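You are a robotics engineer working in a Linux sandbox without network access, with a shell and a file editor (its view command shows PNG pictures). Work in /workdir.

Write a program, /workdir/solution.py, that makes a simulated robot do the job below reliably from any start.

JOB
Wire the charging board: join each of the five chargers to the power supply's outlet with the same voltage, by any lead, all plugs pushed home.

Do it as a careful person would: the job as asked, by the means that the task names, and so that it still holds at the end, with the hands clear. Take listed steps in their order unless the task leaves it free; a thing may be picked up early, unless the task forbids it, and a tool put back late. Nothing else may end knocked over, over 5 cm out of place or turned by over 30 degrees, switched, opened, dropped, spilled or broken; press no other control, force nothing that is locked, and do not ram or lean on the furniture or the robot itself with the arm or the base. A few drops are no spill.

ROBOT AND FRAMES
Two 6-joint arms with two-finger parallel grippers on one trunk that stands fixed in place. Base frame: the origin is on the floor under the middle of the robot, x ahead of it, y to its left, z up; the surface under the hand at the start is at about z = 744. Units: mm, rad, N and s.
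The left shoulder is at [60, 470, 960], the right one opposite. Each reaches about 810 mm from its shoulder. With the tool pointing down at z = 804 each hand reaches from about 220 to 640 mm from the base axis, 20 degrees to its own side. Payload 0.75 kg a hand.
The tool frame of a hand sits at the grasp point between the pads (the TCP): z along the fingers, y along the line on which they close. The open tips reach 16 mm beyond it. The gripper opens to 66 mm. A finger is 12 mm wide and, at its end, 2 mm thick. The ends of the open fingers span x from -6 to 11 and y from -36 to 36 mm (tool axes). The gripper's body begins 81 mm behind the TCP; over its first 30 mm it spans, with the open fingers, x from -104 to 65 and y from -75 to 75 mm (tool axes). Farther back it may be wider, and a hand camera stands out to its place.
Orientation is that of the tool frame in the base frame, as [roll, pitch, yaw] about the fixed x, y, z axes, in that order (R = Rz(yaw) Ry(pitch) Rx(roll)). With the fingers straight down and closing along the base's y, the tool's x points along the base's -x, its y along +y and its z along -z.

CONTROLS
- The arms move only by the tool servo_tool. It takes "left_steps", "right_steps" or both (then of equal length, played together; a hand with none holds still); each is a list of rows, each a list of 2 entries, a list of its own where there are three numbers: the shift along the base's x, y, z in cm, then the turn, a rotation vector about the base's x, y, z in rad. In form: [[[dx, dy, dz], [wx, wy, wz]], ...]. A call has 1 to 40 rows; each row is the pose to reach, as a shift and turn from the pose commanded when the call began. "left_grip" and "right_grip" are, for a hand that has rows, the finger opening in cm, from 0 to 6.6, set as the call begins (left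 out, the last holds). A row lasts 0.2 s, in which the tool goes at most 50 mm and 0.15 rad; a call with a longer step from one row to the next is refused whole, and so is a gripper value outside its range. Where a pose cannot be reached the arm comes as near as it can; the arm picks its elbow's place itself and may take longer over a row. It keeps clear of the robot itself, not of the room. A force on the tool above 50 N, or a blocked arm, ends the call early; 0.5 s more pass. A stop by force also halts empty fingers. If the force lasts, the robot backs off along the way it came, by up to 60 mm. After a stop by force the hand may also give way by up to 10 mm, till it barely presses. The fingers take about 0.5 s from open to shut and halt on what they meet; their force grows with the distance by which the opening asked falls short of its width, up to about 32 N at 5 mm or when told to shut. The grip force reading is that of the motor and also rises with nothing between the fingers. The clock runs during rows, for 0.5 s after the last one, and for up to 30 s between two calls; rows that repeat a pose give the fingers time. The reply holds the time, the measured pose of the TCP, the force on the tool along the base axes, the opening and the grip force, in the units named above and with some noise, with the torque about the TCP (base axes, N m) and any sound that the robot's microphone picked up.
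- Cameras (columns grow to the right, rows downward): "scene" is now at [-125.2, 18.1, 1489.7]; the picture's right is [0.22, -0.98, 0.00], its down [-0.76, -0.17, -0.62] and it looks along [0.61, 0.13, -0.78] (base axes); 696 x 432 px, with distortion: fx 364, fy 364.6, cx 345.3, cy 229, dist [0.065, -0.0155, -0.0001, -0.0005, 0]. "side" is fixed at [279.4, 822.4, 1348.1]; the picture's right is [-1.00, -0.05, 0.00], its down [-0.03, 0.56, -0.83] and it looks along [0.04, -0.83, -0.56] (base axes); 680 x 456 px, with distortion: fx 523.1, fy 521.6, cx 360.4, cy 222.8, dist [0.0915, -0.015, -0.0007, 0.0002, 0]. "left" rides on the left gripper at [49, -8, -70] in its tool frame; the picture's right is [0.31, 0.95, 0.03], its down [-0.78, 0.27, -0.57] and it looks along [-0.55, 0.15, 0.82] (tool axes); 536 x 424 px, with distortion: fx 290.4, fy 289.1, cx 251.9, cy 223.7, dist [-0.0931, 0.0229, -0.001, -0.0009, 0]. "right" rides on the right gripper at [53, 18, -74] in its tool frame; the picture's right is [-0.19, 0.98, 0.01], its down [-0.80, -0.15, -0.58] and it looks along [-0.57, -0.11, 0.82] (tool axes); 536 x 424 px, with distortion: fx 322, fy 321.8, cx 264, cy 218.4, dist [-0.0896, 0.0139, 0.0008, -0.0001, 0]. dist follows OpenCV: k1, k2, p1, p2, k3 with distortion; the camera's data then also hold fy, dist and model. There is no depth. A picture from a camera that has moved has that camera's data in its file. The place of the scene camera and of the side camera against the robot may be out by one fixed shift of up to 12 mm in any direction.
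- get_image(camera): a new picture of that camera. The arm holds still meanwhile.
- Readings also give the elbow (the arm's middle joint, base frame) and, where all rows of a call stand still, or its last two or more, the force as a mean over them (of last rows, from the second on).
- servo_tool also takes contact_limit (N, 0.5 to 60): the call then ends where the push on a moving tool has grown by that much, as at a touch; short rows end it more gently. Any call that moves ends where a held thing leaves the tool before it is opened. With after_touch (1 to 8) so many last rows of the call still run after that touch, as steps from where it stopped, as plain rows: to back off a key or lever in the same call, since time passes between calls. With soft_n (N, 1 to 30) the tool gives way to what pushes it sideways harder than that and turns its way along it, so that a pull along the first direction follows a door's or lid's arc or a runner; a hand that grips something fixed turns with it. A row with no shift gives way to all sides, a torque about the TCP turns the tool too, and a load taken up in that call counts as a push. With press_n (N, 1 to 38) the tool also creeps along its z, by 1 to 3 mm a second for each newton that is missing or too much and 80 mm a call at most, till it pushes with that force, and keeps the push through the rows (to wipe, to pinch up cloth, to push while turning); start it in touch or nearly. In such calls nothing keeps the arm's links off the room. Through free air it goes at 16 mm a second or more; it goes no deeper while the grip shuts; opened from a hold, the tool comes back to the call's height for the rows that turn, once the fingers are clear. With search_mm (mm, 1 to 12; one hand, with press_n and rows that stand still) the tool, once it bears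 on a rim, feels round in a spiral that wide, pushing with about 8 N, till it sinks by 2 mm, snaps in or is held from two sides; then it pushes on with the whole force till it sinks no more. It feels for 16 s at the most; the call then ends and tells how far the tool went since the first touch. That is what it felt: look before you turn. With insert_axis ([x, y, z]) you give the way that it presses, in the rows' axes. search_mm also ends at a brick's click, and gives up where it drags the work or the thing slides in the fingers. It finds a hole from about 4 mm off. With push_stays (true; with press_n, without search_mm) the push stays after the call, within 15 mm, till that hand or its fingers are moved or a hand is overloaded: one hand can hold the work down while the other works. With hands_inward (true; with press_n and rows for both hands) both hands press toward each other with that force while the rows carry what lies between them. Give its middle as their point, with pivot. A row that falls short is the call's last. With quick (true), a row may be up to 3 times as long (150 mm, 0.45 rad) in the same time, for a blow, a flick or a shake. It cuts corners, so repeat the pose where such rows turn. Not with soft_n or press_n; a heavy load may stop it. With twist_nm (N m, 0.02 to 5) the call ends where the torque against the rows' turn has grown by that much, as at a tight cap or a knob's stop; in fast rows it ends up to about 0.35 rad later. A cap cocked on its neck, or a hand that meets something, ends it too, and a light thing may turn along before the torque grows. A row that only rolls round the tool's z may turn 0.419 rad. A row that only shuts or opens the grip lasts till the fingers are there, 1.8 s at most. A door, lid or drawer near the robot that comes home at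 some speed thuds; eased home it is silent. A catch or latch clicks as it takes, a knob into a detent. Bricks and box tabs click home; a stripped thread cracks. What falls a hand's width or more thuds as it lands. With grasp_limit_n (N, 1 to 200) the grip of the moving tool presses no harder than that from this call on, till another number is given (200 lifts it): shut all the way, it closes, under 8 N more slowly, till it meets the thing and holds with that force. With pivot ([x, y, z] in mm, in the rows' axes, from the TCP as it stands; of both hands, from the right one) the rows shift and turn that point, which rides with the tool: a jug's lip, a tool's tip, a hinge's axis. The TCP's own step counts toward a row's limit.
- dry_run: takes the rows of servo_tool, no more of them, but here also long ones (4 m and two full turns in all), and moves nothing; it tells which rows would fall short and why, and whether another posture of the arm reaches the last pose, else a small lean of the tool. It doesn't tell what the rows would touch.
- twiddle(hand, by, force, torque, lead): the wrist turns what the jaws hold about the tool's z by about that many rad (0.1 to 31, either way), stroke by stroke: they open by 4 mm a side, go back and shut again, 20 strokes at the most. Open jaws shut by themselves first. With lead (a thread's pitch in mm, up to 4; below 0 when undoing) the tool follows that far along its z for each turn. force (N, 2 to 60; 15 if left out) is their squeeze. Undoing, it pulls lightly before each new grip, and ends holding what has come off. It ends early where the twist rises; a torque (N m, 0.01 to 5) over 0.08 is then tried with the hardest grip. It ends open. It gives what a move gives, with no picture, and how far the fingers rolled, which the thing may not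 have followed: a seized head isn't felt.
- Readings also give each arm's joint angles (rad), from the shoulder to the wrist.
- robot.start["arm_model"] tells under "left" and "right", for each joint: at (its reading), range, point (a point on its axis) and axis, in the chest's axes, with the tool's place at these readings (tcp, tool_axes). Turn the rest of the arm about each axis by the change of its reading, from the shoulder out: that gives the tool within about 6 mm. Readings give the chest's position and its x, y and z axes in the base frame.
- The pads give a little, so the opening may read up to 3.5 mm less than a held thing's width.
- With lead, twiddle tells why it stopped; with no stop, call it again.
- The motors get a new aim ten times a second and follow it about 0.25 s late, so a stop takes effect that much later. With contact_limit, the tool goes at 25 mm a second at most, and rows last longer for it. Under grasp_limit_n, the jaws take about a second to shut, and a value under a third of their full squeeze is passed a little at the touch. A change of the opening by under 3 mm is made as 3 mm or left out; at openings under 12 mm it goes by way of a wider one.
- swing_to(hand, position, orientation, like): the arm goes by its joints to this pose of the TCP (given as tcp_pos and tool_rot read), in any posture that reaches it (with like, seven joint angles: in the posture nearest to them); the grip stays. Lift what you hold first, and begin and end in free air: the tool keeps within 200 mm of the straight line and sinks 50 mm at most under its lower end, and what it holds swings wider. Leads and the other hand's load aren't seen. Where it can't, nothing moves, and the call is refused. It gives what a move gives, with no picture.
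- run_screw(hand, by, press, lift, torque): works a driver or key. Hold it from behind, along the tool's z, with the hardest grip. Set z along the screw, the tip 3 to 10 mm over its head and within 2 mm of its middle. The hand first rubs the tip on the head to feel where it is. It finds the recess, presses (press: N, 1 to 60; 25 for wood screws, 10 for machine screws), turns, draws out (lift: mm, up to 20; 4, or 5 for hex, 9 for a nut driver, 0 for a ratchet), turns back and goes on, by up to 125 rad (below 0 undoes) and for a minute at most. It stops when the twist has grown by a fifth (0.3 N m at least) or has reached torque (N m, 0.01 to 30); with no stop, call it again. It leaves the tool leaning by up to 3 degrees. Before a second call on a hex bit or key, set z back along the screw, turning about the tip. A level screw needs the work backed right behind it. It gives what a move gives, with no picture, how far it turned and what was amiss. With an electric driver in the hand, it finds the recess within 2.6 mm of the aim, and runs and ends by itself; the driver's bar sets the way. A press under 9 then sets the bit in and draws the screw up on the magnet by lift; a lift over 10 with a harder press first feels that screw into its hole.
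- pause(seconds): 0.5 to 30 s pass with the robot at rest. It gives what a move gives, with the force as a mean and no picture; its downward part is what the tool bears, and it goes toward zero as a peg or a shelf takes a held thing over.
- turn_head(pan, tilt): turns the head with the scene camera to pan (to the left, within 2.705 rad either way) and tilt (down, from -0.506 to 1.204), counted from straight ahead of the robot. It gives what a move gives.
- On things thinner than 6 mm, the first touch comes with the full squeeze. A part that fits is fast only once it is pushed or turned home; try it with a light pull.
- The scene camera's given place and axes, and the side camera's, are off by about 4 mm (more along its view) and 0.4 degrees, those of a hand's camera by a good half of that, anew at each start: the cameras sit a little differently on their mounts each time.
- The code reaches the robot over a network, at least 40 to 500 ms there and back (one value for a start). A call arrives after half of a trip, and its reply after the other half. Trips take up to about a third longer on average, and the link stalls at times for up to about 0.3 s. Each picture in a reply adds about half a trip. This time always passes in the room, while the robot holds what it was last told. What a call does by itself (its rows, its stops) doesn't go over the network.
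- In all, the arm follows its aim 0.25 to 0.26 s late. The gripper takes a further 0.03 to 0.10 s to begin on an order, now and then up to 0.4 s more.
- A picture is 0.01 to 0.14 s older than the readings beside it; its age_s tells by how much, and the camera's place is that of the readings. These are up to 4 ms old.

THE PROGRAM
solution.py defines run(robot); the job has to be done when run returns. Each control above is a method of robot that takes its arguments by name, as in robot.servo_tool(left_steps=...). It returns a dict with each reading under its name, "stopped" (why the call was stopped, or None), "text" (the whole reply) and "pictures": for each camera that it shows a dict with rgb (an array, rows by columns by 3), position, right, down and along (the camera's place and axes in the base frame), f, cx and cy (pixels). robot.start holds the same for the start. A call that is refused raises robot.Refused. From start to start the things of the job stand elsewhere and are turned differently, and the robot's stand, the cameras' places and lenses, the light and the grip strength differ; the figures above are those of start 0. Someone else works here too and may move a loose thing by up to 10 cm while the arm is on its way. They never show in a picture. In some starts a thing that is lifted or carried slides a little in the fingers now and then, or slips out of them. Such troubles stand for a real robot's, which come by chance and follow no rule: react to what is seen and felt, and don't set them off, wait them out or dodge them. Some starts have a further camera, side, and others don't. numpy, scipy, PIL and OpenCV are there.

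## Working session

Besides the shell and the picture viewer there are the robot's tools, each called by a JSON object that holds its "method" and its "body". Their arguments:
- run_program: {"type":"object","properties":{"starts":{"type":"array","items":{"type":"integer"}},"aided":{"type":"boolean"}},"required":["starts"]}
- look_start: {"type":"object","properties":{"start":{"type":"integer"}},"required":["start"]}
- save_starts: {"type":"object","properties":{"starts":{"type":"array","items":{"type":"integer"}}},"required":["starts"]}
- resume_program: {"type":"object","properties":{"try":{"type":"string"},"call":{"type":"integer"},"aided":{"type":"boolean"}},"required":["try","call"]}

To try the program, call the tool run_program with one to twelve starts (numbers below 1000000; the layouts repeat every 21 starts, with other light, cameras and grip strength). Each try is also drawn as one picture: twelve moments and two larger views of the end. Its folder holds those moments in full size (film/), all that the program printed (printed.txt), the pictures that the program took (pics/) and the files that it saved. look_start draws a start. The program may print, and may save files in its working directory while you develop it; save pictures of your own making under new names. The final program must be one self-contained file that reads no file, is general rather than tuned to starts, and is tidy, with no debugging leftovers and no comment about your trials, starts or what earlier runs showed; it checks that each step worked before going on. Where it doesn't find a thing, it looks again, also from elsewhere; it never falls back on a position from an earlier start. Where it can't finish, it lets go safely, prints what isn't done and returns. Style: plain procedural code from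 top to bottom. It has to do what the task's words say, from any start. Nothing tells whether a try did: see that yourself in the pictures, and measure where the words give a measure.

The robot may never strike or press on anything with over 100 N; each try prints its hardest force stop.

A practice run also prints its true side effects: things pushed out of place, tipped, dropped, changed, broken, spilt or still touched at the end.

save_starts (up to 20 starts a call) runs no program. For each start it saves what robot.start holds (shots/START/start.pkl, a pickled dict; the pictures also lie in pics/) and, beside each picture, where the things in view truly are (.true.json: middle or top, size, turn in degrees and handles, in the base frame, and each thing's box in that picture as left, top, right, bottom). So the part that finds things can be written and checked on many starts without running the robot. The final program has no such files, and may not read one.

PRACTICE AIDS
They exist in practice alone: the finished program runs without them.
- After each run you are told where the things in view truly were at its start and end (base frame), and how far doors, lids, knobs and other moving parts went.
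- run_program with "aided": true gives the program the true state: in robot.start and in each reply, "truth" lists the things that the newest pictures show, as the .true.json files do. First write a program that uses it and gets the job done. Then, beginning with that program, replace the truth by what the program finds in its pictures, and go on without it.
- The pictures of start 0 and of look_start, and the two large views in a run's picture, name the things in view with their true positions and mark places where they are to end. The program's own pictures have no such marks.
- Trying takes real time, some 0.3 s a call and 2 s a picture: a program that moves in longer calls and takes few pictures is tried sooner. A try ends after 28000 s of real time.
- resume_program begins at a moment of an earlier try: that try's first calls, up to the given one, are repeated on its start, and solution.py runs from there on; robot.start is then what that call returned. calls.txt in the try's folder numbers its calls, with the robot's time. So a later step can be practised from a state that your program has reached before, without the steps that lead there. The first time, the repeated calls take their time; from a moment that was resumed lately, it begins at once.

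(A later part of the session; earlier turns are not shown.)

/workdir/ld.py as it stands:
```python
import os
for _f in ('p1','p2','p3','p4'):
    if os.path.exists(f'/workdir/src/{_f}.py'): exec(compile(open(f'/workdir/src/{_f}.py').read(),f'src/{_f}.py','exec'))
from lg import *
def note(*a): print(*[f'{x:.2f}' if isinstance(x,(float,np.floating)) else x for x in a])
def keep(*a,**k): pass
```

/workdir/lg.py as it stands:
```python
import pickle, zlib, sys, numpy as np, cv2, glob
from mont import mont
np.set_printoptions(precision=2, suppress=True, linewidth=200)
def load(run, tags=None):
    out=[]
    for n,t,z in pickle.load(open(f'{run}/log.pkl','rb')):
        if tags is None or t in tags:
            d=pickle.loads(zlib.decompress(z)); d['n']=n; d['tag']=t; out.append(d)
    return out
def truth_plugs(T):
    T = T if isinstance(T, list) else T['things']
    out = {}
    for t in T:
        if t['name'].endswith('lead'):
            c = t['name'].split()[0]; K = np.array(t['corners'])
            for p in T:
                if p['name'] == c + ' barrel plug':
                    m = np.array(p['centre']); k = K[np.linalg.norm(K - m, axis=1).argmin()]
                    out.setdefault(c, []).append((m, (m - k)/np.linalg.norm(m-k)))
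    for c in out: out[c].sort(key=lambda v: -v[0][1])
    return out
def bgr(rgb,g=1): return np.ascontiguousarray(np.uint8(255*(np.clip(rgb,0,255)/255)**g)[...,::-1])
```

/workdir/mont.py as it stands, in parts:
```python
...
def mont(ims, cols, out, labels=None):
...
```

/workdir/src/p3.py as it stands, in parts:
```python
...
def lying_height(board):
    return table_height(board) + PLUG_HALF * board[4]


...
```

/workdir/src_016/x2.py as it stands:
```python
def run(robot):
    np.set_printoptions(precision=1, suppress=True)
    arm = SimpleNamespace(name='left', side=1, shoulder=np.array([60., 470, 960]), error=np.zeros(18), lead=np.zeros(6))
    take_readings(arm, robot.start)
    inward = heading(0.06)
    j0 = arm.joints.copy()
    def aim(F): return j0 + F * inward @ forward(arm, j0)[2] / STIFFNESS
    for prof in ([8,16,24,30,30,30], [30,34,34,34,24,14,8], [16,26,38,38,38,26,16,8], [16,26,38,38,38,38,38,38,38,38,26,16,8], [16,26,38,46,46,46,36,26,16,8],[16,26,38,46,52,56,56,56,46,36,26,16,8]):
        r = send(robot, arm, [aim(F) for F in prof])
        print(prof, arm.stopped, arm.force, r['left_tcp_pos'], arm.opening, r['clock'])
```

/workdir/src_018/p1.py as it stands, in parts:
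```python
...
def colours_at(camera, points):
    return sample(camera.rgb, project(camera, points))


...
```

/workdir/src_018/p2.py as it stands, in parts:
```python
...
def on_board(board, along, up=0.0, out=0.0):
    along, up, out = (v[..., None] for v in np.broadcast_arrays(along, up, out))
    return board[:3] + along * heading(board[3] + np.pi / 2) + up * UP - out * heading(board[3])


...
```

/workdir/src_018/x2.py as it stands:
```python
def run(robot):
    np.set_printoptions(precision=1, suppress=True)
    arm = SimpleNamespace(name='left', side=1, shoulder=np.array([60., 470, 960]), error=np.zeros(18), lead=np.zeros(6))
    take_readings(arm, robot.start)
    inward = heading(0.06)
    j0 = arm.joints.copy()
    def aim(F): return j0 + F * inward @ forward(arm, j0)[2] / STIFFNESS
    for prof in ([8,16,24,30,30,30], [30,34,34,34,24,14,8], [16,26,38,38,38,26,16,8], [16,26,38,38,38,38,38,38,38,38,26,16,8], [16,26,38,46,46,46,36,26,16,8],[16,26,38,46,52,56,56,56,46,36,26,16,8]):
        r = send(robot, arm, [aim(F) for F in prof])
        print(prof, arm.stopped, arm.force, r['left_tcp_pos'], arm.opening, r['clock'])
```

```bash
cd /workdir && cat h8.py; echo ------; cat h7.py; echo ------; cat j9.py; echo -----; cat ev.py; echo ----; cat src/dev.py src/devt.py; cat mkd.sh mkf.sh; ls runs/021_start72 | head -30
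```

```text
from ld import *
run=sys.argv[1]; a,b=int(sys.argv[2]),int(sys.argv[3]); ims=[];lab=[]
for d in load(run):
    if a<=d['n']<=b and d['tag'] not in ('moves','cal'):
        for v in d.get('views',[d.get('view')]):
            im=bgr(v.rgb,.75)
            if d['tag']=='scene': im=cv2.resize(im[60:272,214:482],None,fx=2,fy=2,interpolation=cv2.INTER_CUBIC)
            ims.append(cv2.resize(im,None,fx=.75,fy=.75,interpolation=cv2.INTER_AREA)); lab.append(f"{d['n']} {d['tag']}")
mont(ims,4,'v/m.png',lab)
------
from h3 import *
d=load(sys.argv[1],['moves'])[0]
for m in d['moves']:
    if int(sys.argv[2])<=m['n']<=int(sys.argv[3]): print(m['n'],m['h'],len(m['rows']),10*m['rows'][-1,0],np.array(m['tcp_pos']),np.delete(m['joint angles'],2),m['ft_force'],m['torque'],m['opening'],(m['stopped'] or '')[:40])
------
from ld import *
ims=[];lab=[]
for a in sys.argv[1:]:
  run,ns=a.split(':'); ns=list(map(int,ns.split(',')))
  L=load('runs/'+run,['look','scene'])
  for n in ns:
    d=[d for d in L if d['n']>=n and d['tag']=='look'][0]; s=[s for s in L if s['n']<d['n'] and s['tag']=='scene'][-1]
    b=d['board'];f=d['fit'];plans=[plan_view(b,v,finger_mask(v),d['plug'].place,(100,)*2,0.5) for v in d['views']]
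    c=s['view']; P=plan_view(b,c,np.ones(c.rgb.shape[:2]),on_board(b,-40,lying_height(b)-b[2],140),(210,460),2.0)
    for p,v in zip([P]+plans,[c]+d['views']):
        pts=plans[0].points[70:-70,70:-70]
        ims+=[bgr(colours_at(v,pts)),np.uint8(255*sample(p.maps[f.lead],plan_pixels(p,pts)))]; lab+=[f"{run[9:]} {d['n']} {f.score:.2f}",'']
mont(ims,6,'v/m.png',lab)
-----
from ld import *
import re
def judge(P):
    P=sorted(P,key=lambda p:-p[1][1]); X=np.array([p[1] for p in P])
    if len(P)!=10: return f'{len(P)} plugs'
    sl=np.median([(a[0]-b[0])/(a[1]-b[1]+1e-6) for a,b in itertools.combinations(X,2) if abs(a[1]-b[1])>150]); r=X[:,0]-sl*X[:,1]; r-=np.median(r)
    ok=all(P[a][0]==P[b][0] for a,b in ((0,4),(1,6),(7,2),(8,3),(9,5)))
    return f"pairs {ok} out {-r.min():.1f} z-range {np.ptp(X[:,2]):.0f} " + ('OK' if ok and r.min()>-1.3 and np.ptp(X[:,2])<4 else 'BAD')
if __name__=='__main__':
  for run in sys.argv[1:]:
    T=load(run,['scene'])[-1]['truth']; print('==',run,end=' ')
    if T:
        T=T if isinstance(T,list) else T['things']; print(judge([(t['name'].split()[0],t['centre']) for t in T if 'barrel' in t['name']]),end=' ')
    txt=re.sub(r' +',' ',open(run+'/notes.txt').read()).replace('[ ','[').replace(' ]',']'); txt=re.sub(r' \d+s\]',']',txt)
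    txt=re.sub(r"(, )?'stopped in row . \(\w+ hand\): the arm was blocked[^']*'",'BLK',txt)
    blocks=re.split(r'\n(?=\[\d+\] (?:---- PLUG|seat|sweep))',txt)
    print('steps',txt.count('---- PLUG'),'gaps',[float(g) for g in re.findall(r'seat .* \[\S+ (\S+) \S+\] \S+\n',txt)],'forces',''.join(f' {x}+{float(y):.1f}' for x,y in re.findall(r'push (\d+) [^\n]*\n(?:[^\n]*REPLY[^\n]*\n)?[^\n]*more (\S+)',txt)))
    for b in blocks[1:]:
        L=b.split('\n')
        if 'SEATED' in b and 'FAILED' not in b and 'stopped' not in b and not re.search(r'closed 1[2-6]',b): continue
        if ' seat ' in L[0] and 'closed' not in b and 'stopped' not in b: continue
        out=[]
        for k,l in enumerate(L):
            if ' push ' in l and k+1<len(L) and (' push ' in L[k+1] or 'snap' in L[k+1]): continue
            if ' down ' in l or ' more ' in l or 'heard: snap' in l or re.search(r'fit 0.[6-9].*pitch -?0.0',l) or 'cpu' in l: continue
            l=l.replace('REPLY servo_tool ','').replace('stopped in row','stop').replace('---- ','')
            l=re.sub(r'closed (\S+) \[.*?\] hover (\S+) lateral',r'cl \1 h \2 lat',l).replace('score ','s').replace('PLUG ','').replace('roll 0.00','').replace('roll -0.00','').replace('m 0.00','')
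            l=re.sub(r'((?:front|push \d+) \[.*?\]) \S+ \[.*',r'\1',l)
            out.append((l if k==0 else re.sub(r'^\[\d+\] ','',l))[:90])
        print(' ',' | '.join(out))
----

# ---- development only
import pickle, time, base64, zlib, traceback
np.set_printoptions(precision=2, suppress=True, linewidth=220)
DEV = SimpleNamespace(moves=[], views=[], n=0, log=[], truth=None, clock=0, out=[])
def note(*a):
    DEV.out.append(f'[{DEV.n} {DEV.clock:.0f}s] ' + ' '.join(f'{x:.2f}' if isinstance(x, (float, np.floating)) else str(x) for x in a))
def keep(tag, **k):
    DEV.log.append((DEV.n, tag, zlib.compress(pickle.dumps(dict(k, truth=DEV.truth)), 1)))
def slim(job):
    return changed(job, views=[])
class Proxy:
    def __init__(s, r): s.r = r; s.start = r.start; s.Refused = r.Refused; DEV.truth = r.start.get('truth')
    def __getattr__(s, k):
        def f(**a):
            DEV.n += 1
            r = getattr(s.r, k)(**a)
            DEV.truth = r.get('truth', DEV.truth); DEV.clock = r.get('clock', DEV.clock); DEV.reply = r
            if k == 'servo_tool':
                h = 'left' if 'left_steps' in a else 'right'
                DEV.moves.append(dict(n=DEV.n, h=h, rows=np.array(a[h + '_steps']), opts=[o for o in a if not o.endswith('steps')], stopped=r['stopped'], **{o[len(h) + 1:]: v for o, v in r.items() if o.startswith(h + '_')}))
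            if k != 'get_image':
                extra = [l[:95] for l in r['text'].split('head pan, tilt')[-1].split('\n')[1:] if not l.startswith('stops so far') and 'as much as was asked' not in l]
                extra += [l for l in r['text'].split('\n') if 'first touch' in l]
                if extra: note('REPLY', k, extra)
            return r
        return f
_run = run
def run(robot):
    t = time.process_time()
    try: _run(Proxy(robot))
    except Exception as e:
        if str(e) != "done": note(traceback.format_exc()); print(traceback.format_exc())
    keep('moves', moves=DEV.moves, start={k: v for k, v in robot.start.items() if k not in ('pictures', 'truth')})
    note('cpu', time.process_time() - t)
    pickle.dump(DEV.log, open('log.pkl', 'wb')); open('notes.txt', 'w').write('\n'.join(DEV.out) + '\n')
def truth_plugs():
    T = DEV.truth if isinstance(DEV.truth, list) else DEV.truth['things']
    out = {}
    for t in T:
        if t['name'].endswith('lead'):
            c = t['name'].split()[0]; K = np.array(t['corners'])
            for p in T:
                if p['name'] == c + ' barrel plug':
                    m = np.array(p['centre']); k = K[np.linalg.norm(K - m, axis=1).argmin()]
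                    out.setdefault(c, []).append((m, unit(m - k)))
    for c in out: out[c].sort(key=lambda v: -v[0][1])
    return out
def shot(robot, arm, tag):
    v = hand_view(robot, arm); keep(tag, view=v); return v
def where(job, arm, point):
    p, R = true_pose(arm); d = p + R @ point - job.board[:3]
    return np.array([d @ heading(job.board[3] + np.pi / 2), d[2], -d @ heading(job.board[3])])
./mk.sh src/p1.py src/p2.py src/p3.py src/p4.py src/devt.py src/dev.py
#!/bin/bash
cd /workdir; python3 - <<'P'
parts=[''.join(l for l in open(f'src/p{k}.py') if not l.rstrip().endswith('# dev')).strip('\n') for k in (1,2,3,4)]
open('solution.py','w').write('\n\n\n'.join(parts)+'\n')
P
python3 -m py_compile solution.py; wc -l solution.py; grep -n 'DEV\|note(\|keep(' solution.py
calls.txt
film
film.png
log.pkl
notes.txt
pics
printed.txt
solution.py
```

```bash
cd /workdir && cat > h10.py <<'E'
from ld import *
# scene plan views of a run:  h10.py run first last
run=sys.argv[1]; a,b=int(sys.argv[2]),int(sys.argv[3]); ims=[];lab=[]
for d in load(run,['scene']):
    if a<=d['n']<=b:
        B=d['board']; al,ou=np.meshgrid(np.arange(400,-480,-1.7),np.arange(-40,340,1.7))
        pts=on_board(B,al.ravel(),lying_height(B)-B[2],ou.ravel()).reshape(al.shape+(3,))
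        ims.append(bgr(colours_at(d['view'],pts))); lab.append(str(d['n']))
mont(ims,3,'v/m.png',lab)
E
python3 h10.py runs/021_start72 0 345; grep PLUG runs/021_start72/notes.txt | head -12
```

```text
[48 101s] ---- PLUG yellow to 2 [93 56] yaw 1.05 score 1.12
[85 161s] ---- PLUG blue to 1 [238  96] yaw 1.40 score 1.13
[126 221s] ---- PLUG red to 0 [279 154] yaw 0.70 score 1.19
[161 277s] ---- PLUG red to 4 [-108  186] yaw -1.75 score 1.24
[197 352s] ---- PLUG blue to 6 [-200   94] yaw -1.75 score 1.11
[224 400s] ---- PLUG blue to 6 [-142  141] yaw -1.40 score 1.18
[260 457s] ---- PLUG yellow to 7 [-275   80] yaw -1.57 score 1.15
[295 510s] ---- PLUG white to 8 [-218  159] yaw -2.44 score 0.86
[333 583s] ---- PLUG white to 3 [-45 153] yaw 1.92 score 0.32
[343 601s] ---- PLUG white to 3 [-71 137] yaw -1.05 score 0.29
[353 616s] ---- PLUG white to 3 [-158  114] yaw 1.92 score 0.21
[363 633s] ---- PLUG white to 3 [147 159] yaw 1.57 score 0.22
```

View /workdir/v/m.png

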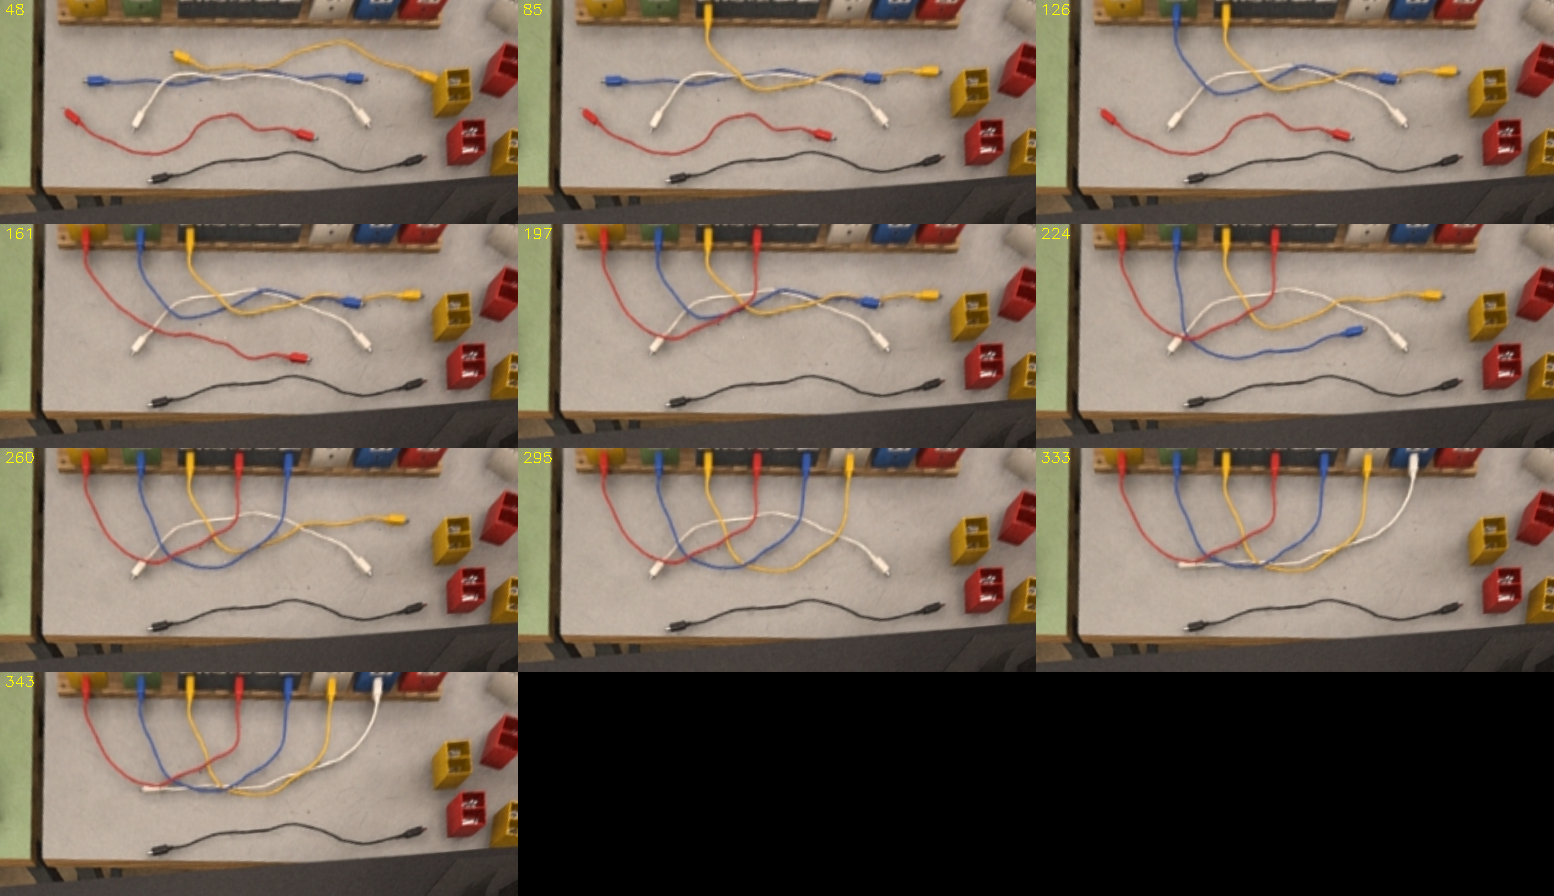

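```bash
cd /workdir && python3 j9.py 021_start72:364,401
```

```text
(no output)
```

View /workdir/v/m.png

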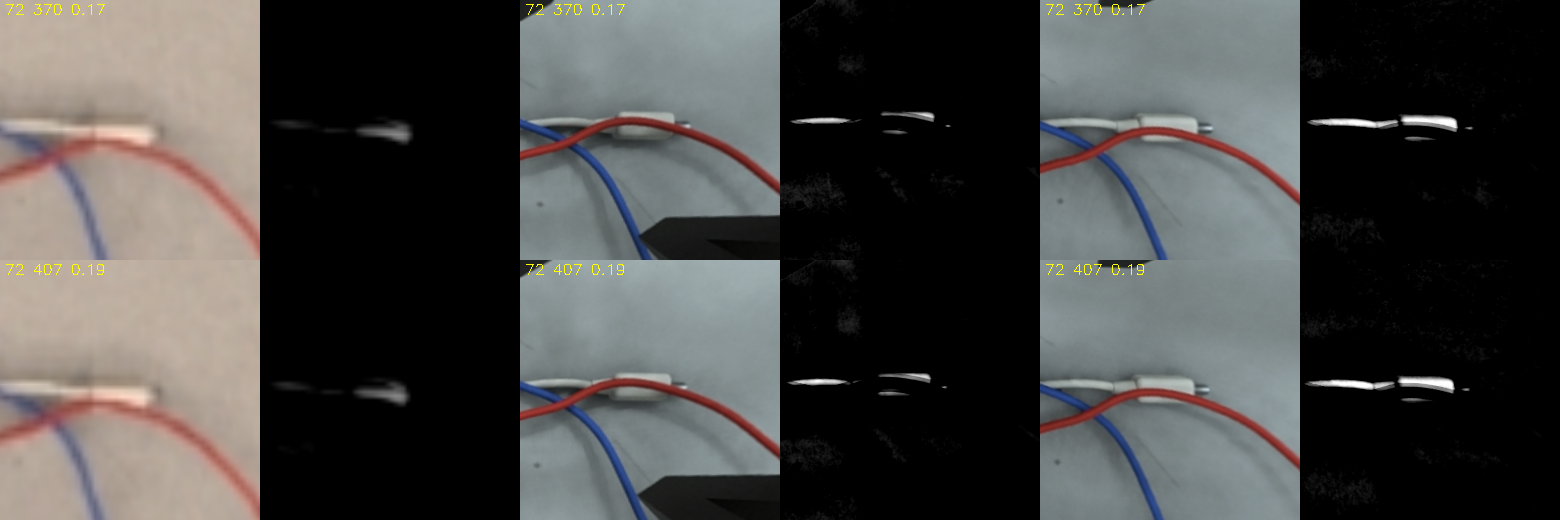

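```bash
cd /workdir && python3 h10.py runs/021_start69 0 395; grep PLUG runs/021_start69/notes.txt | head -12; grep -A22 'black to 9' runs/021_start69/notes.txt | cut -c1-200 | head -40
```

```text
[44 93s] ---- PLUG yellow to 2 [217  47] yaw 1.05 score 0.98
[80 164s] ---- PLUG blue to 1 [135 133] yaw 1.57 score 1.02
[117 230s] ---- PLUG red to 0 [250 153] yaw 1.05 score 1.14
[153 294s] ---- PLUG red to 4 [-122   50] yaw -1.40 score 1.17
[191 357s] ---- PLUG blue to 6 [-195   68] yaw -1.40 score 1.11
[229 420s] ---- PLUG yellow to 7 [-228   95] yaw -1.40 score 1.11
[267 481s] ---- PLUG white to 8 [-277  156] yaw -2.09 score 0.75
[304 561s] ---- PLUG white to 3 [118 165] yaw 1.40 score 0.62
[344 630s] ---- PLUG black to 9 [-423  130] yaw 2.79 score 0.61
[355 666s] ---- PLUG black to 9 [265 177] yaw 0.70 score 0.84
[391 749s] ---- PLUG black to 5 [-257  216] yaw 2.79 score 0.25
[418 800s] ---- PLUG black to 5 [-423  130] yaw 2.79 score 0.64
[344 630s] ---- PLUG black to 9 [-423  130] yaw 2.79 score 0.61
[352 656s] fit 0.12 moved [ 4.64 19.2  -2.03] dyaw 0.20 pitch 0.01
[355 666s] ---- PLUG black to 9 [265 177] yaw 0.70 score 0.84
[362 678s] fit 0.83 moved [-2.66  2.97 -0.13] dyaw 0.04 pitch -0.01
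[362 678s] hold r direct behind 1 room [12. 12.] roll 0.00  m -0.42
[368 690s] down [ 1.23 -0.35  1.97] [-0.6 -0.7  6.7]
[370 692s] closed 10.10 [ 4.79  0.   11.81] hover 0.68 lateral 1.62
[379 732s] front [0.14 0.07 1.8 ] 10.10 [-5.   0.5  1.8]
[381 734s] push 4 [ 0.99 -0.23 -0.43] 10.10 [-10.1   1.    5.2]
[382 736s] push 8 [ 0.9  -0.16 -1.85] 10.10 [-10.4   0.9   4.7]
[383 737s] push 12 [ 0.87 -0.21 -3.35] 10.10 [-16.2  -0.6   7.3]
[384 739s] REPLY servo_tool ['heard: snap']
[384 739s] push 16 [ 0.7   0.23 -7.44] 10.10 [-15.    1.6   1.3]
[385 740s] more 0.58
[388 745s] SEATED 9
[391 749s] ---- PLUG black to 5 [-257  216] yaw 2.79 score 0.25
[398 763s] fit 0.17 moved [ 6.76  4.92 -0.48] dyaw 0.06 pitch 0.01
[401 772s] sweep
[418 800s] ---- PLUG black to 5 [-423  130] yaw 2.79 score 0.64
[426 826s] fit 0.15 moved [14.42 16.81 -0.79] dyaw 0.21 pitch -0.01
[429 837s] ---- PLUG black to 5 [-428  200] yaw 0.00 score 0.31
[436 846s] fit 0.42 moved [-3.94 29.71 -0.38] dyaw -0.72 pitch 0.00
[439 851s] sweep
[456 879s] ---- PLUG black to 5 [-257  216] yaw 2.79 score 0.23
[463 893s] fit 0.15 moved [23.27 -2.09 -1.7 ] dyaw -0.26 pitch 0.00
```

View /workdir/v/m.png

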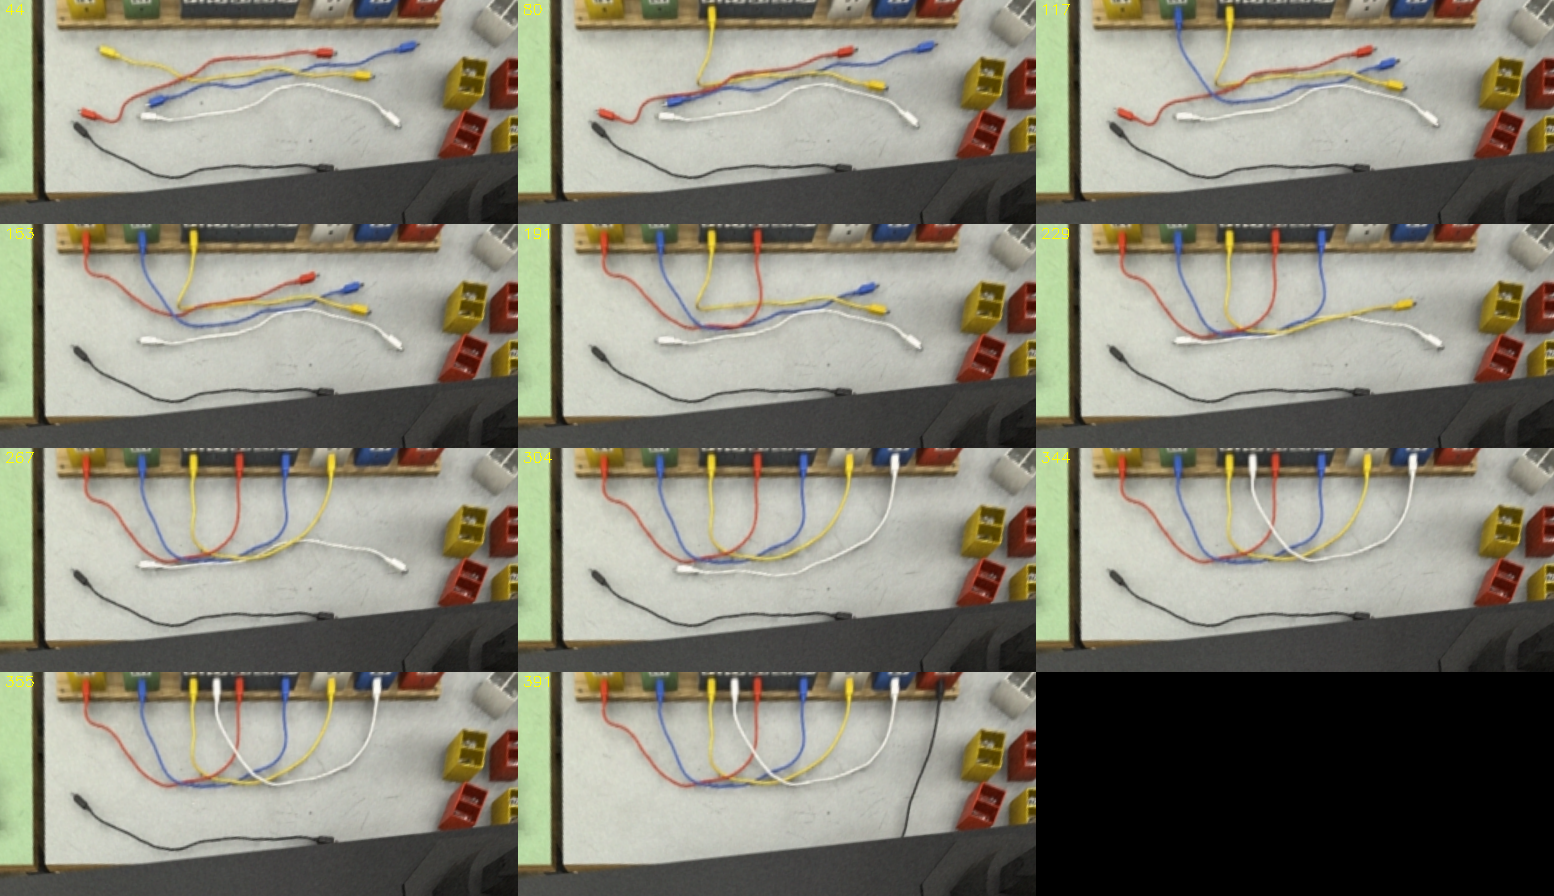

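```bash
cd /workdir && python3 ev.py runs/019_start* | cut -c1-200 | grep -v '| fit 0.[0-3]\|| fit -0' | sed 's/gaps.*//' ; python3 ev.py runs/021_start{64,70,78,79,80,81} | cut -c1-260 | sed 's/forces.*//'
```

```text
== runs/019_start64 pairs True out 0.4 z-range 0 OK steps 14 
  [192] blue to 4 [-122 101] yaw -1.22 s0.74 | hold r behind 1 room [12. 0.]   | cl 12.60 h 1.61 lat -0.21
  [213] sweep
  [230] blue to 4 [-117 104] yaw -1.40 s1.24 | hold r behind 70 room [12. 5.5]   | cl 2.80 h 1.79 lat 2.48 | lay at [-50 69] 0
  [365] red to 7 [-241 159] yaw -1.57 s1.17 | hold r behind 1 room [12. 1.5]   | cl 10.90 h 1.71 lat -0.51 | lay at [-214 115] 0
  [462] black to 9 [-329 270] yaw -1.40 s1.02 | hold r behind 6 room [1.5 12.]  m -0.09 | cl 10.90 h 1.12 lat -3.20 | lay at [-260 235] 0
  [528] seat 0 blue 0.98 [0.03 -1.86 1.97] [-1. 2.5 0.] 0.92 | cl 11.20 h 28.82 lat -0.47 | push 32 [1.04 -0.62 -9.79]
== runs/019_start69 pairs True out 0.4 z-range 1 OK steps 20 
  [189] yellow to 4 [-107 94] yaw -1.75 s1.11 | hold r direct behind -1.50 room [7.5 4.5]   | cl 10.10 h 3.00 lat -0.87 | front [0.11 -0.03 3.59] | push 16 [-0.59 -1.23 0.22] | FAILED | front [-0.2 2.
  [334] sweep
  [351] black to 7 [-152 251] yaw -1.05 s0.91 | hold r behind 1 room [12. 12.] roll 0.15 flip m -0.68 | cl 11.20 h 1.64 lat 0.37 | lay at [-140 205] 0
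  [377] sweep
  [394] black to 7 [-204 247] yaw -1.40 s0.93 | hold r behind 1 room [12. 12.] roll -0.45 m -0.80 | cl 12.90 h 3.84 lat 0.23
  [424] sweep
  [441] black to 7 [-206 249] yaw -1.40 s0.94 | hold r behind 30 room [12. 12.] roll -0.45 m -0.80 | cl 3.10 h 0.68 lat -1.35 | lay at [-185 204] 0
  [467] black to 7 [-213 217] yaw -1.22 s1.00 | hold r direct behind 1 room [12. 12.] roll -0.30 m -0.51 | cl 12.20 h 2.39 lat 0.48
  [487] sweep
  [504] black to 7 [-217 217] yaw -1.22 s1.02 | hold r behind 30 room [12. 12.] roll -0.30 m -0.57 | cl 3.10 h 0.31 lat -1.38 | lay at [-200 175] 0
  [609] white to 9 [147 140] yaw 1.22 s0.24 | hold r behind 86 room [11. 8.5]  m -0.16 | cl 2.80 h 0.13 lat 2.40 | lay at [129 100] 0
== runs/019_start70 pairs True out 0.7 z-range 1 OK steps 13 
  [116] blue to 2 [141 95] yaw 1.40 s0.91 | hold l behind 62 room [12. 10.5]  m -0.15 | cl 2.90 h 1.25 lat 0.69 | lay at [174 174] 0
  [207] red to 4 [-106 135] yaw -1.22 s1.21 | hold l behind 1 room [10. 0.]  m -0.10 | cl 10.90 h 5.28 lat -0.85 | lay at [-65 100] 0
  [269] black to 5 [259 227] yaw 1.75 s0.72 | hold l direct behind 1 room [12. 12.]  m -0.23 | cl 10.70 h 1.79 lat -2.02 | front [-0.77 0.94 2.91] | push 24 [1.19 1.02 -3.17] | [BLK] | push 28 [-0.09 
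== runs/019_start72 pairs True out 0.6 z-range 1 OK steps 10 
  [119] yellow to 2 [97 56] yaw 1.22 s1.14 | hold r direct behind 1 room [12. 12.] roll -0.30 m -0.50 | cl 11.10 h 4.47 lat 1.38 | front [0.52 0.85 2.82] | push 16 [0.66 -0.14 -0.25] | FAILED | front 
  [362] white to 8 [-226 160] yaw -2.62 s0.78 | hold r direct behind 1 room [12. 12.] roll -0.30 m -0.51 | cl 11.10 h 3.76 lat 0.75 | front [0.3 0.24 2.8] | push 16 [-0.26 0.81 -1.18] | FAILED | front
== runs/019_start78 pairs True out 1.4 z-range 1 BAD steps 16 
  [48] blue to 0 [210 51] yaw 1.92 s0.99 | hold l direct behind 1 room [12. 12.] roll -0.30 m -1.10 | cl 10.80 h 3.58 lat 0.55 | front [0.08 1.26 2.67] | push 16 [0.51 2.27 -1.13] | FAILED | front [0.
  [412] white to 9 [226 189] yaw 1.22 s0.30 | hold l behind 1 room [12. 12.]   | cl 10.80 h 1.85 lat -2.26 | lay at [99 205] 0
  [451] sweep
  [478] sweep
  [505] sweep
  [532] sweep
  [587] seat 0 blue 1.00 [0. 0. 0.64] [1. 2.5 0.] 0.92 | cl 10.80 h 28.50 lat -0.11 | push 32 [-1.16 -1.21 -9.]
== runs/019_start79 pairs True out 0.8 z-range 1 OK steps 26 
  [50] yellow to 0 [192 54] yaw 2.44 s1.04 | hold l behind 1 room [12. 12.]  flip m -0.43 | cl 10.50 h 1.48 lat -3.41 | lay at [220 99] -0.50
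  [148] red to 2 [252 181] yaw 2.44 s1.19 | hold l direct behind 1 room [12. 12.] roll 0.30 m -0.72 | cl 10.90 h 4.64 lat 1.57 | lay at [265 234] -0.50
  [252] yellow to 4 [-59 92] yaw -1.40 s0.99 | hold r behind 1 room [12. 1.]  flip m -0.31 | cl 10.50 h 4.87 lat 2.12 | lay at [-80 114] 0
  [281] yellow to 4 [-82 111] yaw -1.57 s0.98 | hold r behind -1.50 room [12. 1.5]  m -0.22 | cl 10.50 h 4.49 lat -2.11 | lay at [-65 130] 0.50
  [310] yellow to 4 [-69 126] yaw -1.22 s1.00 | hold l behind 54 room [12. 7.5]   | cl 2.30 h 1.97 lat 1.25 | lay at [-64 69] 0.50
  [337] yellow to 4 [-74 72] yaw -0.70 s0.95 | hold r direct behind 1 room [12. 12.]  m -0.12 | cl 13.30 h 1.15 lat -0.25
  [357] sweep
  [374] yellow to 4 [-70 78] yaw -0.70 s1.21 | hold r behind 30 room [4. 5.5]  m -0.11 | cl 2.30 h 1.29 lat -1.96 | lay at [-50 69] 0
  [401] sweep
  [418] yellow to 4 [-52 71] yaw -0.70 s1.04 | hold r direct behind 1 room [12. 12.]  m -0.22 | cl 14.40 h 1.40 lat -1.34
  [470] yellow to 4 [-45 125] yaw -0.70 s1.05 | hold r direct behind 1 room [2.5 12.]  m -0.15 | cl 13.30 h 4.91 lat -2.72
  [492] sweep
  [509] yellow to 4 [-40 124] yaw -0.70 s1.04 | hold r behind -1.50 room [5. 12.]  m -0.04 | cl 10.50 h 1.38 lat -0.55 | lay at [-50 69] 0
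  [536] sweep
  [564] sweep
  [581] yellow to 4 [-50 67] yaw -0.70 s1.08 | hold r behind 1 room [12. 12.]  m -0.15 | cl 10.50 h 1.17 lat 0.38 | lay at [-50 144] 0
  [607] sweep
  [635] sweep
  [727] blue to 6 [-145 94] yaw -2.44 s1.14 | hold r direct behind -1.50 room [12. 12.] roll 0.30 m -0.95 | cl 12.50 h 4.04 lat 2.64
  [754] sweep
  [771] blue to 6 [-143 96] yaw -2.44 s1.13 | hold r direct behind 6 room [12. 12.] roll 0.30 m -0.82 | cl 10.10 h 4.57 lat 0.50 | lay at [-110 115] -0.50
== runs/019_start80 pairs True out 0.5 z-range 0 OK steps 11 
  [50] white to 0 [249 57] yaw -2.44 s0.85 | hold l direct behind 1 room [12. 12.]   | cl 10.80 h 2.31 lat 1.20 | front [-0.16 -0.53 3.14] | push 16 [-0.19 -0.53 -1.32] | FAILED | front [-0.41 0.33 3.
== runs/019_start81 pairs True out 0.5 z-range 1 OK steps 12 
  [266] white to 6 [-165 156] yaw -1.22 s0.94 | hold r behind 1 room [12. 1.]  m -0.11 | cl 10.00 h 3.94 lat -2.55 | lay at [-154 130] 0.50
  [327] red to 7 [-233 249] yaw -1.92 s1.01 | hold r direct behind 1 room [2.5 12.] roll -0.15 m -0.42 | cl 9.60 h 10.38 lat -1.30 | lay at [-215 204] 0
  [465] seat 1 white 0.99 [0.05 -0.75 1.1] [-0.5 2.5 0.] 0.77 | cl 10.00 h 26.57 lat -0.54 | push 32 [-0.19 -0.29 -10.05]
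== runs/021_start64 pairs True out 0.4 z-range 0 OK steps 12 gaps [1.5, 1.0, 1.5, 1.0, 0.5, 1.0, 0.5, 1.0, 0.5, 2.0] 
  [194] blue to 6 [-194 94] yaw -1.40 s0.93 | hold r behind 1 room [12. 1.]   | cl 10.90 h 4.14 lat -3.87 | lay at [-125 175] 0
  [225] blue to 6 [-163 164] yaw -1.22 s0.99 | hold r direct behind 1 room [12. 12.]   | cl 13.20 h 1.68 lat 0.44 | front [-0.29 0.63 3.37] | push 20 [-0.68 -1.29 -9.01] | SEATED 6
  [333] white to 3 [138 144] yaw 1.40 s0.87 | hold r behind 3.50 room [11. 1.5]   | cl 0.00 h 13.53 lat 2.29
== runs/021_start70 pairs True out 0.4 z-range 1 OK steps 10 gaps [2.0, 1.0, 0.5, 0.5, 0.5, 1.0, 0.5, 0.5, 1.0, 1.5] 
== runs/021_start78 pairs True out 0.4 z-range 0 OK steps 10 gaps [2.5, 0.5, 0.5, 1.0, 0.5, 1.0, 0.0, 0.0, -0.5, 1.0] 
  [468] seat 0 red 0.99 [-0.01 -0.26 0.37] [0.5 2.5 0.] 0.89 | cl 10.90 h 26.75 lat -0.75 | push 32 [-1.34 -0.82 -8.75]
== runs/021_start79 pairs True out 0.4 z-range 1 OK steps 11 gaps [1.5, 0.5, 0.0, 0.5, 1.0, 0.5, 1.5, 1.5, 1.0, 1.0] 
  [86] yellow to 1 [193 54] yaw 2.44 s1.02 | hold l behind 1 room [12. 12.]  flip m -0.42 | cl 10.50 h 1.70 lat -3.88 | lay at [219 99] -0.50
  [150] red to 0 [252 181] yaw 2.44 s1.19 | hold l direct behind 1 room [12. 12.] roll 0.30 m -0.63 | cl 12.50 h 4.62 lat 2.44 | front [-0.16 1.24 2.47] | push 24 [-0.37 -0.48 -9.92] | SEATED 0
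== runs/021_start80 pairs True out 0.3 z-range 0 OK steps 13 gaps [1.5, 0.5, 3.0, 1.5, 1.0, 0.5, 0.5, 1.0, 1.0, 1.5] 
  [50] yellow to 2 [215 63] yaw 1.57 s1.20 | hold l direct behind 1 room [12. 2.5] roll -0.15 m -0.52 | cl 13.20 h 6.36 lat -0.52
  [186] black to 4 [-116 171] yaw -1.57 s0.76 | hold r behind -1.50 room [1.5 12.]   | cl 10.80 h 3.21 lat 0.19 | lay at [-20 220] 0
  [296] white to 7 [-150 68] yaw -1.40 s0.81 | hold r behind 38 room [12. 2.5]   | cl 2.70 h 1.20 lat -0.11 | lay at [-124 114] 0
  [438] yellow to 9 [-263 30] yaw -0.70 s1.17 | hold r direct behind 3.50 room [12. 12.] roll 0.30 m -1.24 | cl 11.10 h 6.60 lat -4.57 | front [-1.16 0.34 3.74] | push 16 [-1.6 -3.31 2.13] | FAILED | front [0.19 2.92 2.88] | push 28 [0.8 0.9 -7.12] | SEATED 9
  [531] seat 2 white 0.98 [0.02 0.26 -0.42] [-1. 3. 1.18] 0.74 | cl 10.80 h 28.78 lat -0.36 | push 26 [0.41 0.24 -9.5] | [BLK] | push 32 [-0.04 -0.08 -9.64]
== runs/021_start81 pairs True out 0.5 z-range 0 OK steps 11 gaps [2.0, 1.0, 0.5, 0.0, 0.5, 0.5, 0.5, 1.0, 1.0, 0.5] 
  [380] black to 5 [9 162] yaw 2.09 s0.59 | hold r behind 46 room [2.5 1.5]  m -0.23 | cl 1.50 h 0.39 lat -0.56 | lay at [-19 205] -1.00
```

```bash
cd /workdir && cat src/x2.py | cut -c1-200; cat mk.sh sub.py ld.py; grep -n "^ *3\(2[89]\|3[0-4]\)\b" runs/021_start72/calls.txt | cut -c1-150; grep -n "^ *3\(8[789]\|9[0-2]\)\b" runs/021_start69/calls.txt | cut -c1-150; head -3 runs/021_start69/calls.txt | cut -c1-150
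```

```text
def run(robot):
    job = pickle.loads(zlib.decompress(base64.b64decode("eJyVVXlUE0cYj5CEcLT2IV71QI1YUEv1IUIFnAWrGCOR4lEPbEzIhg3mYjdB0MaiVQ7d4sFog1LBWqsWr1cvxGNCUawFObyoqIUgyqUg6sPq8+gmqz5fC/L8/pjZ2Znv+/2+me83k8zd1Cb
    for arm in job.arms:
        take_readings(arm, robot.start); arm.lead = np.zeros(6); arm.parked = True
    job.seated = dict.fromkeys(range(10), 'x')
    overview(robot, job)
    board = job.board; arm = job.arms[1]; socket = 7
    along = socket_row(board)[socket]; inward = heading(board[3])
    plug = SimpleNamespace(place=on_board(board, along, 0, BODY_END * board[4] + 1), yaw=board[3], pitch=0.0)
    hold = changed(plug, place=plug.place - 2 * inward, half=PLUG_HALF * board[4], room=np.full(2, 12), grip=SimpleNamespace(arm=arm, rotation=hand_rotation(board[3], 0.4, 0)))
    def state(tag, r=None):
        robot.get_image(camera='right')
        print(tag, [m for m, _ in truth_plugs().get('yellow', []) if m[1] < -100], where(job, arm, PAD)[2].round(1), r and [l for l in r['text'].split('\n') if 'heard' in l])
    take_hold(robot, job, plug, hold); state('held')
    pose = true_pose(arm)
    for F in (8, 16, 26, 1, -3, -6, 20, -9, 20, -12, 20, -15, 20, 26, 1):
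        r = press(robot, arm, *pose, F * inward); state(F, r)
    let_go(robot, arm, 18); state('free')
#!/bin/bash
cd /workdir; for f in "$@"; do cat $f; echo; done > solution.py; python3 -m py_compile solution.py
def sub(f,a,b):
    f='/workdir/src/'+f+'.py'
    s=open(f).read(); assert s.count(a)==1,(f,a,s.count(a)); open(f,'w').write(s.replace(a,b))
def redef(f,name,b):
    import re
    f='/workdir/src/'+f+'.py'; s=open(f).read()
    m=re.search(r'^def '+name+r'\(.*?(?=\n\n\n|\Z)',s,re.S|re.M); assert m,name
    open(f,'w').write(s[:m.start()]+b.strip('\n')+(s[m.end():] or '\n'))
import os
for _f in ('p1','p2','p3','p4'):
    if os.path.exists(f'/workdir/src/{_f}.py'): exec(compile(open(f'/workdir/src/{_f}.py').read(),f'src/{_f}.py','exec'))
from lg import *
def note(*a): print(*[f'{x:.2f}' if isinstance(x,(float,np.floating)) else x for x in a])
def keep(*a,**k): pass
328:328 576.1 s servo_tool
329:329 578.3 s servo_tool
330:330 580.1 s servo_tool
331:331 581.0 s servo_tool
332:332 583.0 s servo_tool
333:333 583.1 s get_image
334:334 588.8 s servo_tool
387:387 743.4 s servo_tool
388:388 745.2 s servo_tool
389:389 746.6 s servo_tool
390:390 749.0 s servo_tool
391:391 749.2 s get_image
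392:392 757.2 s servo_tool
1 3.7 s servo_tool
2 5.5 s servo_tool
3 6.9 s turn_head
```

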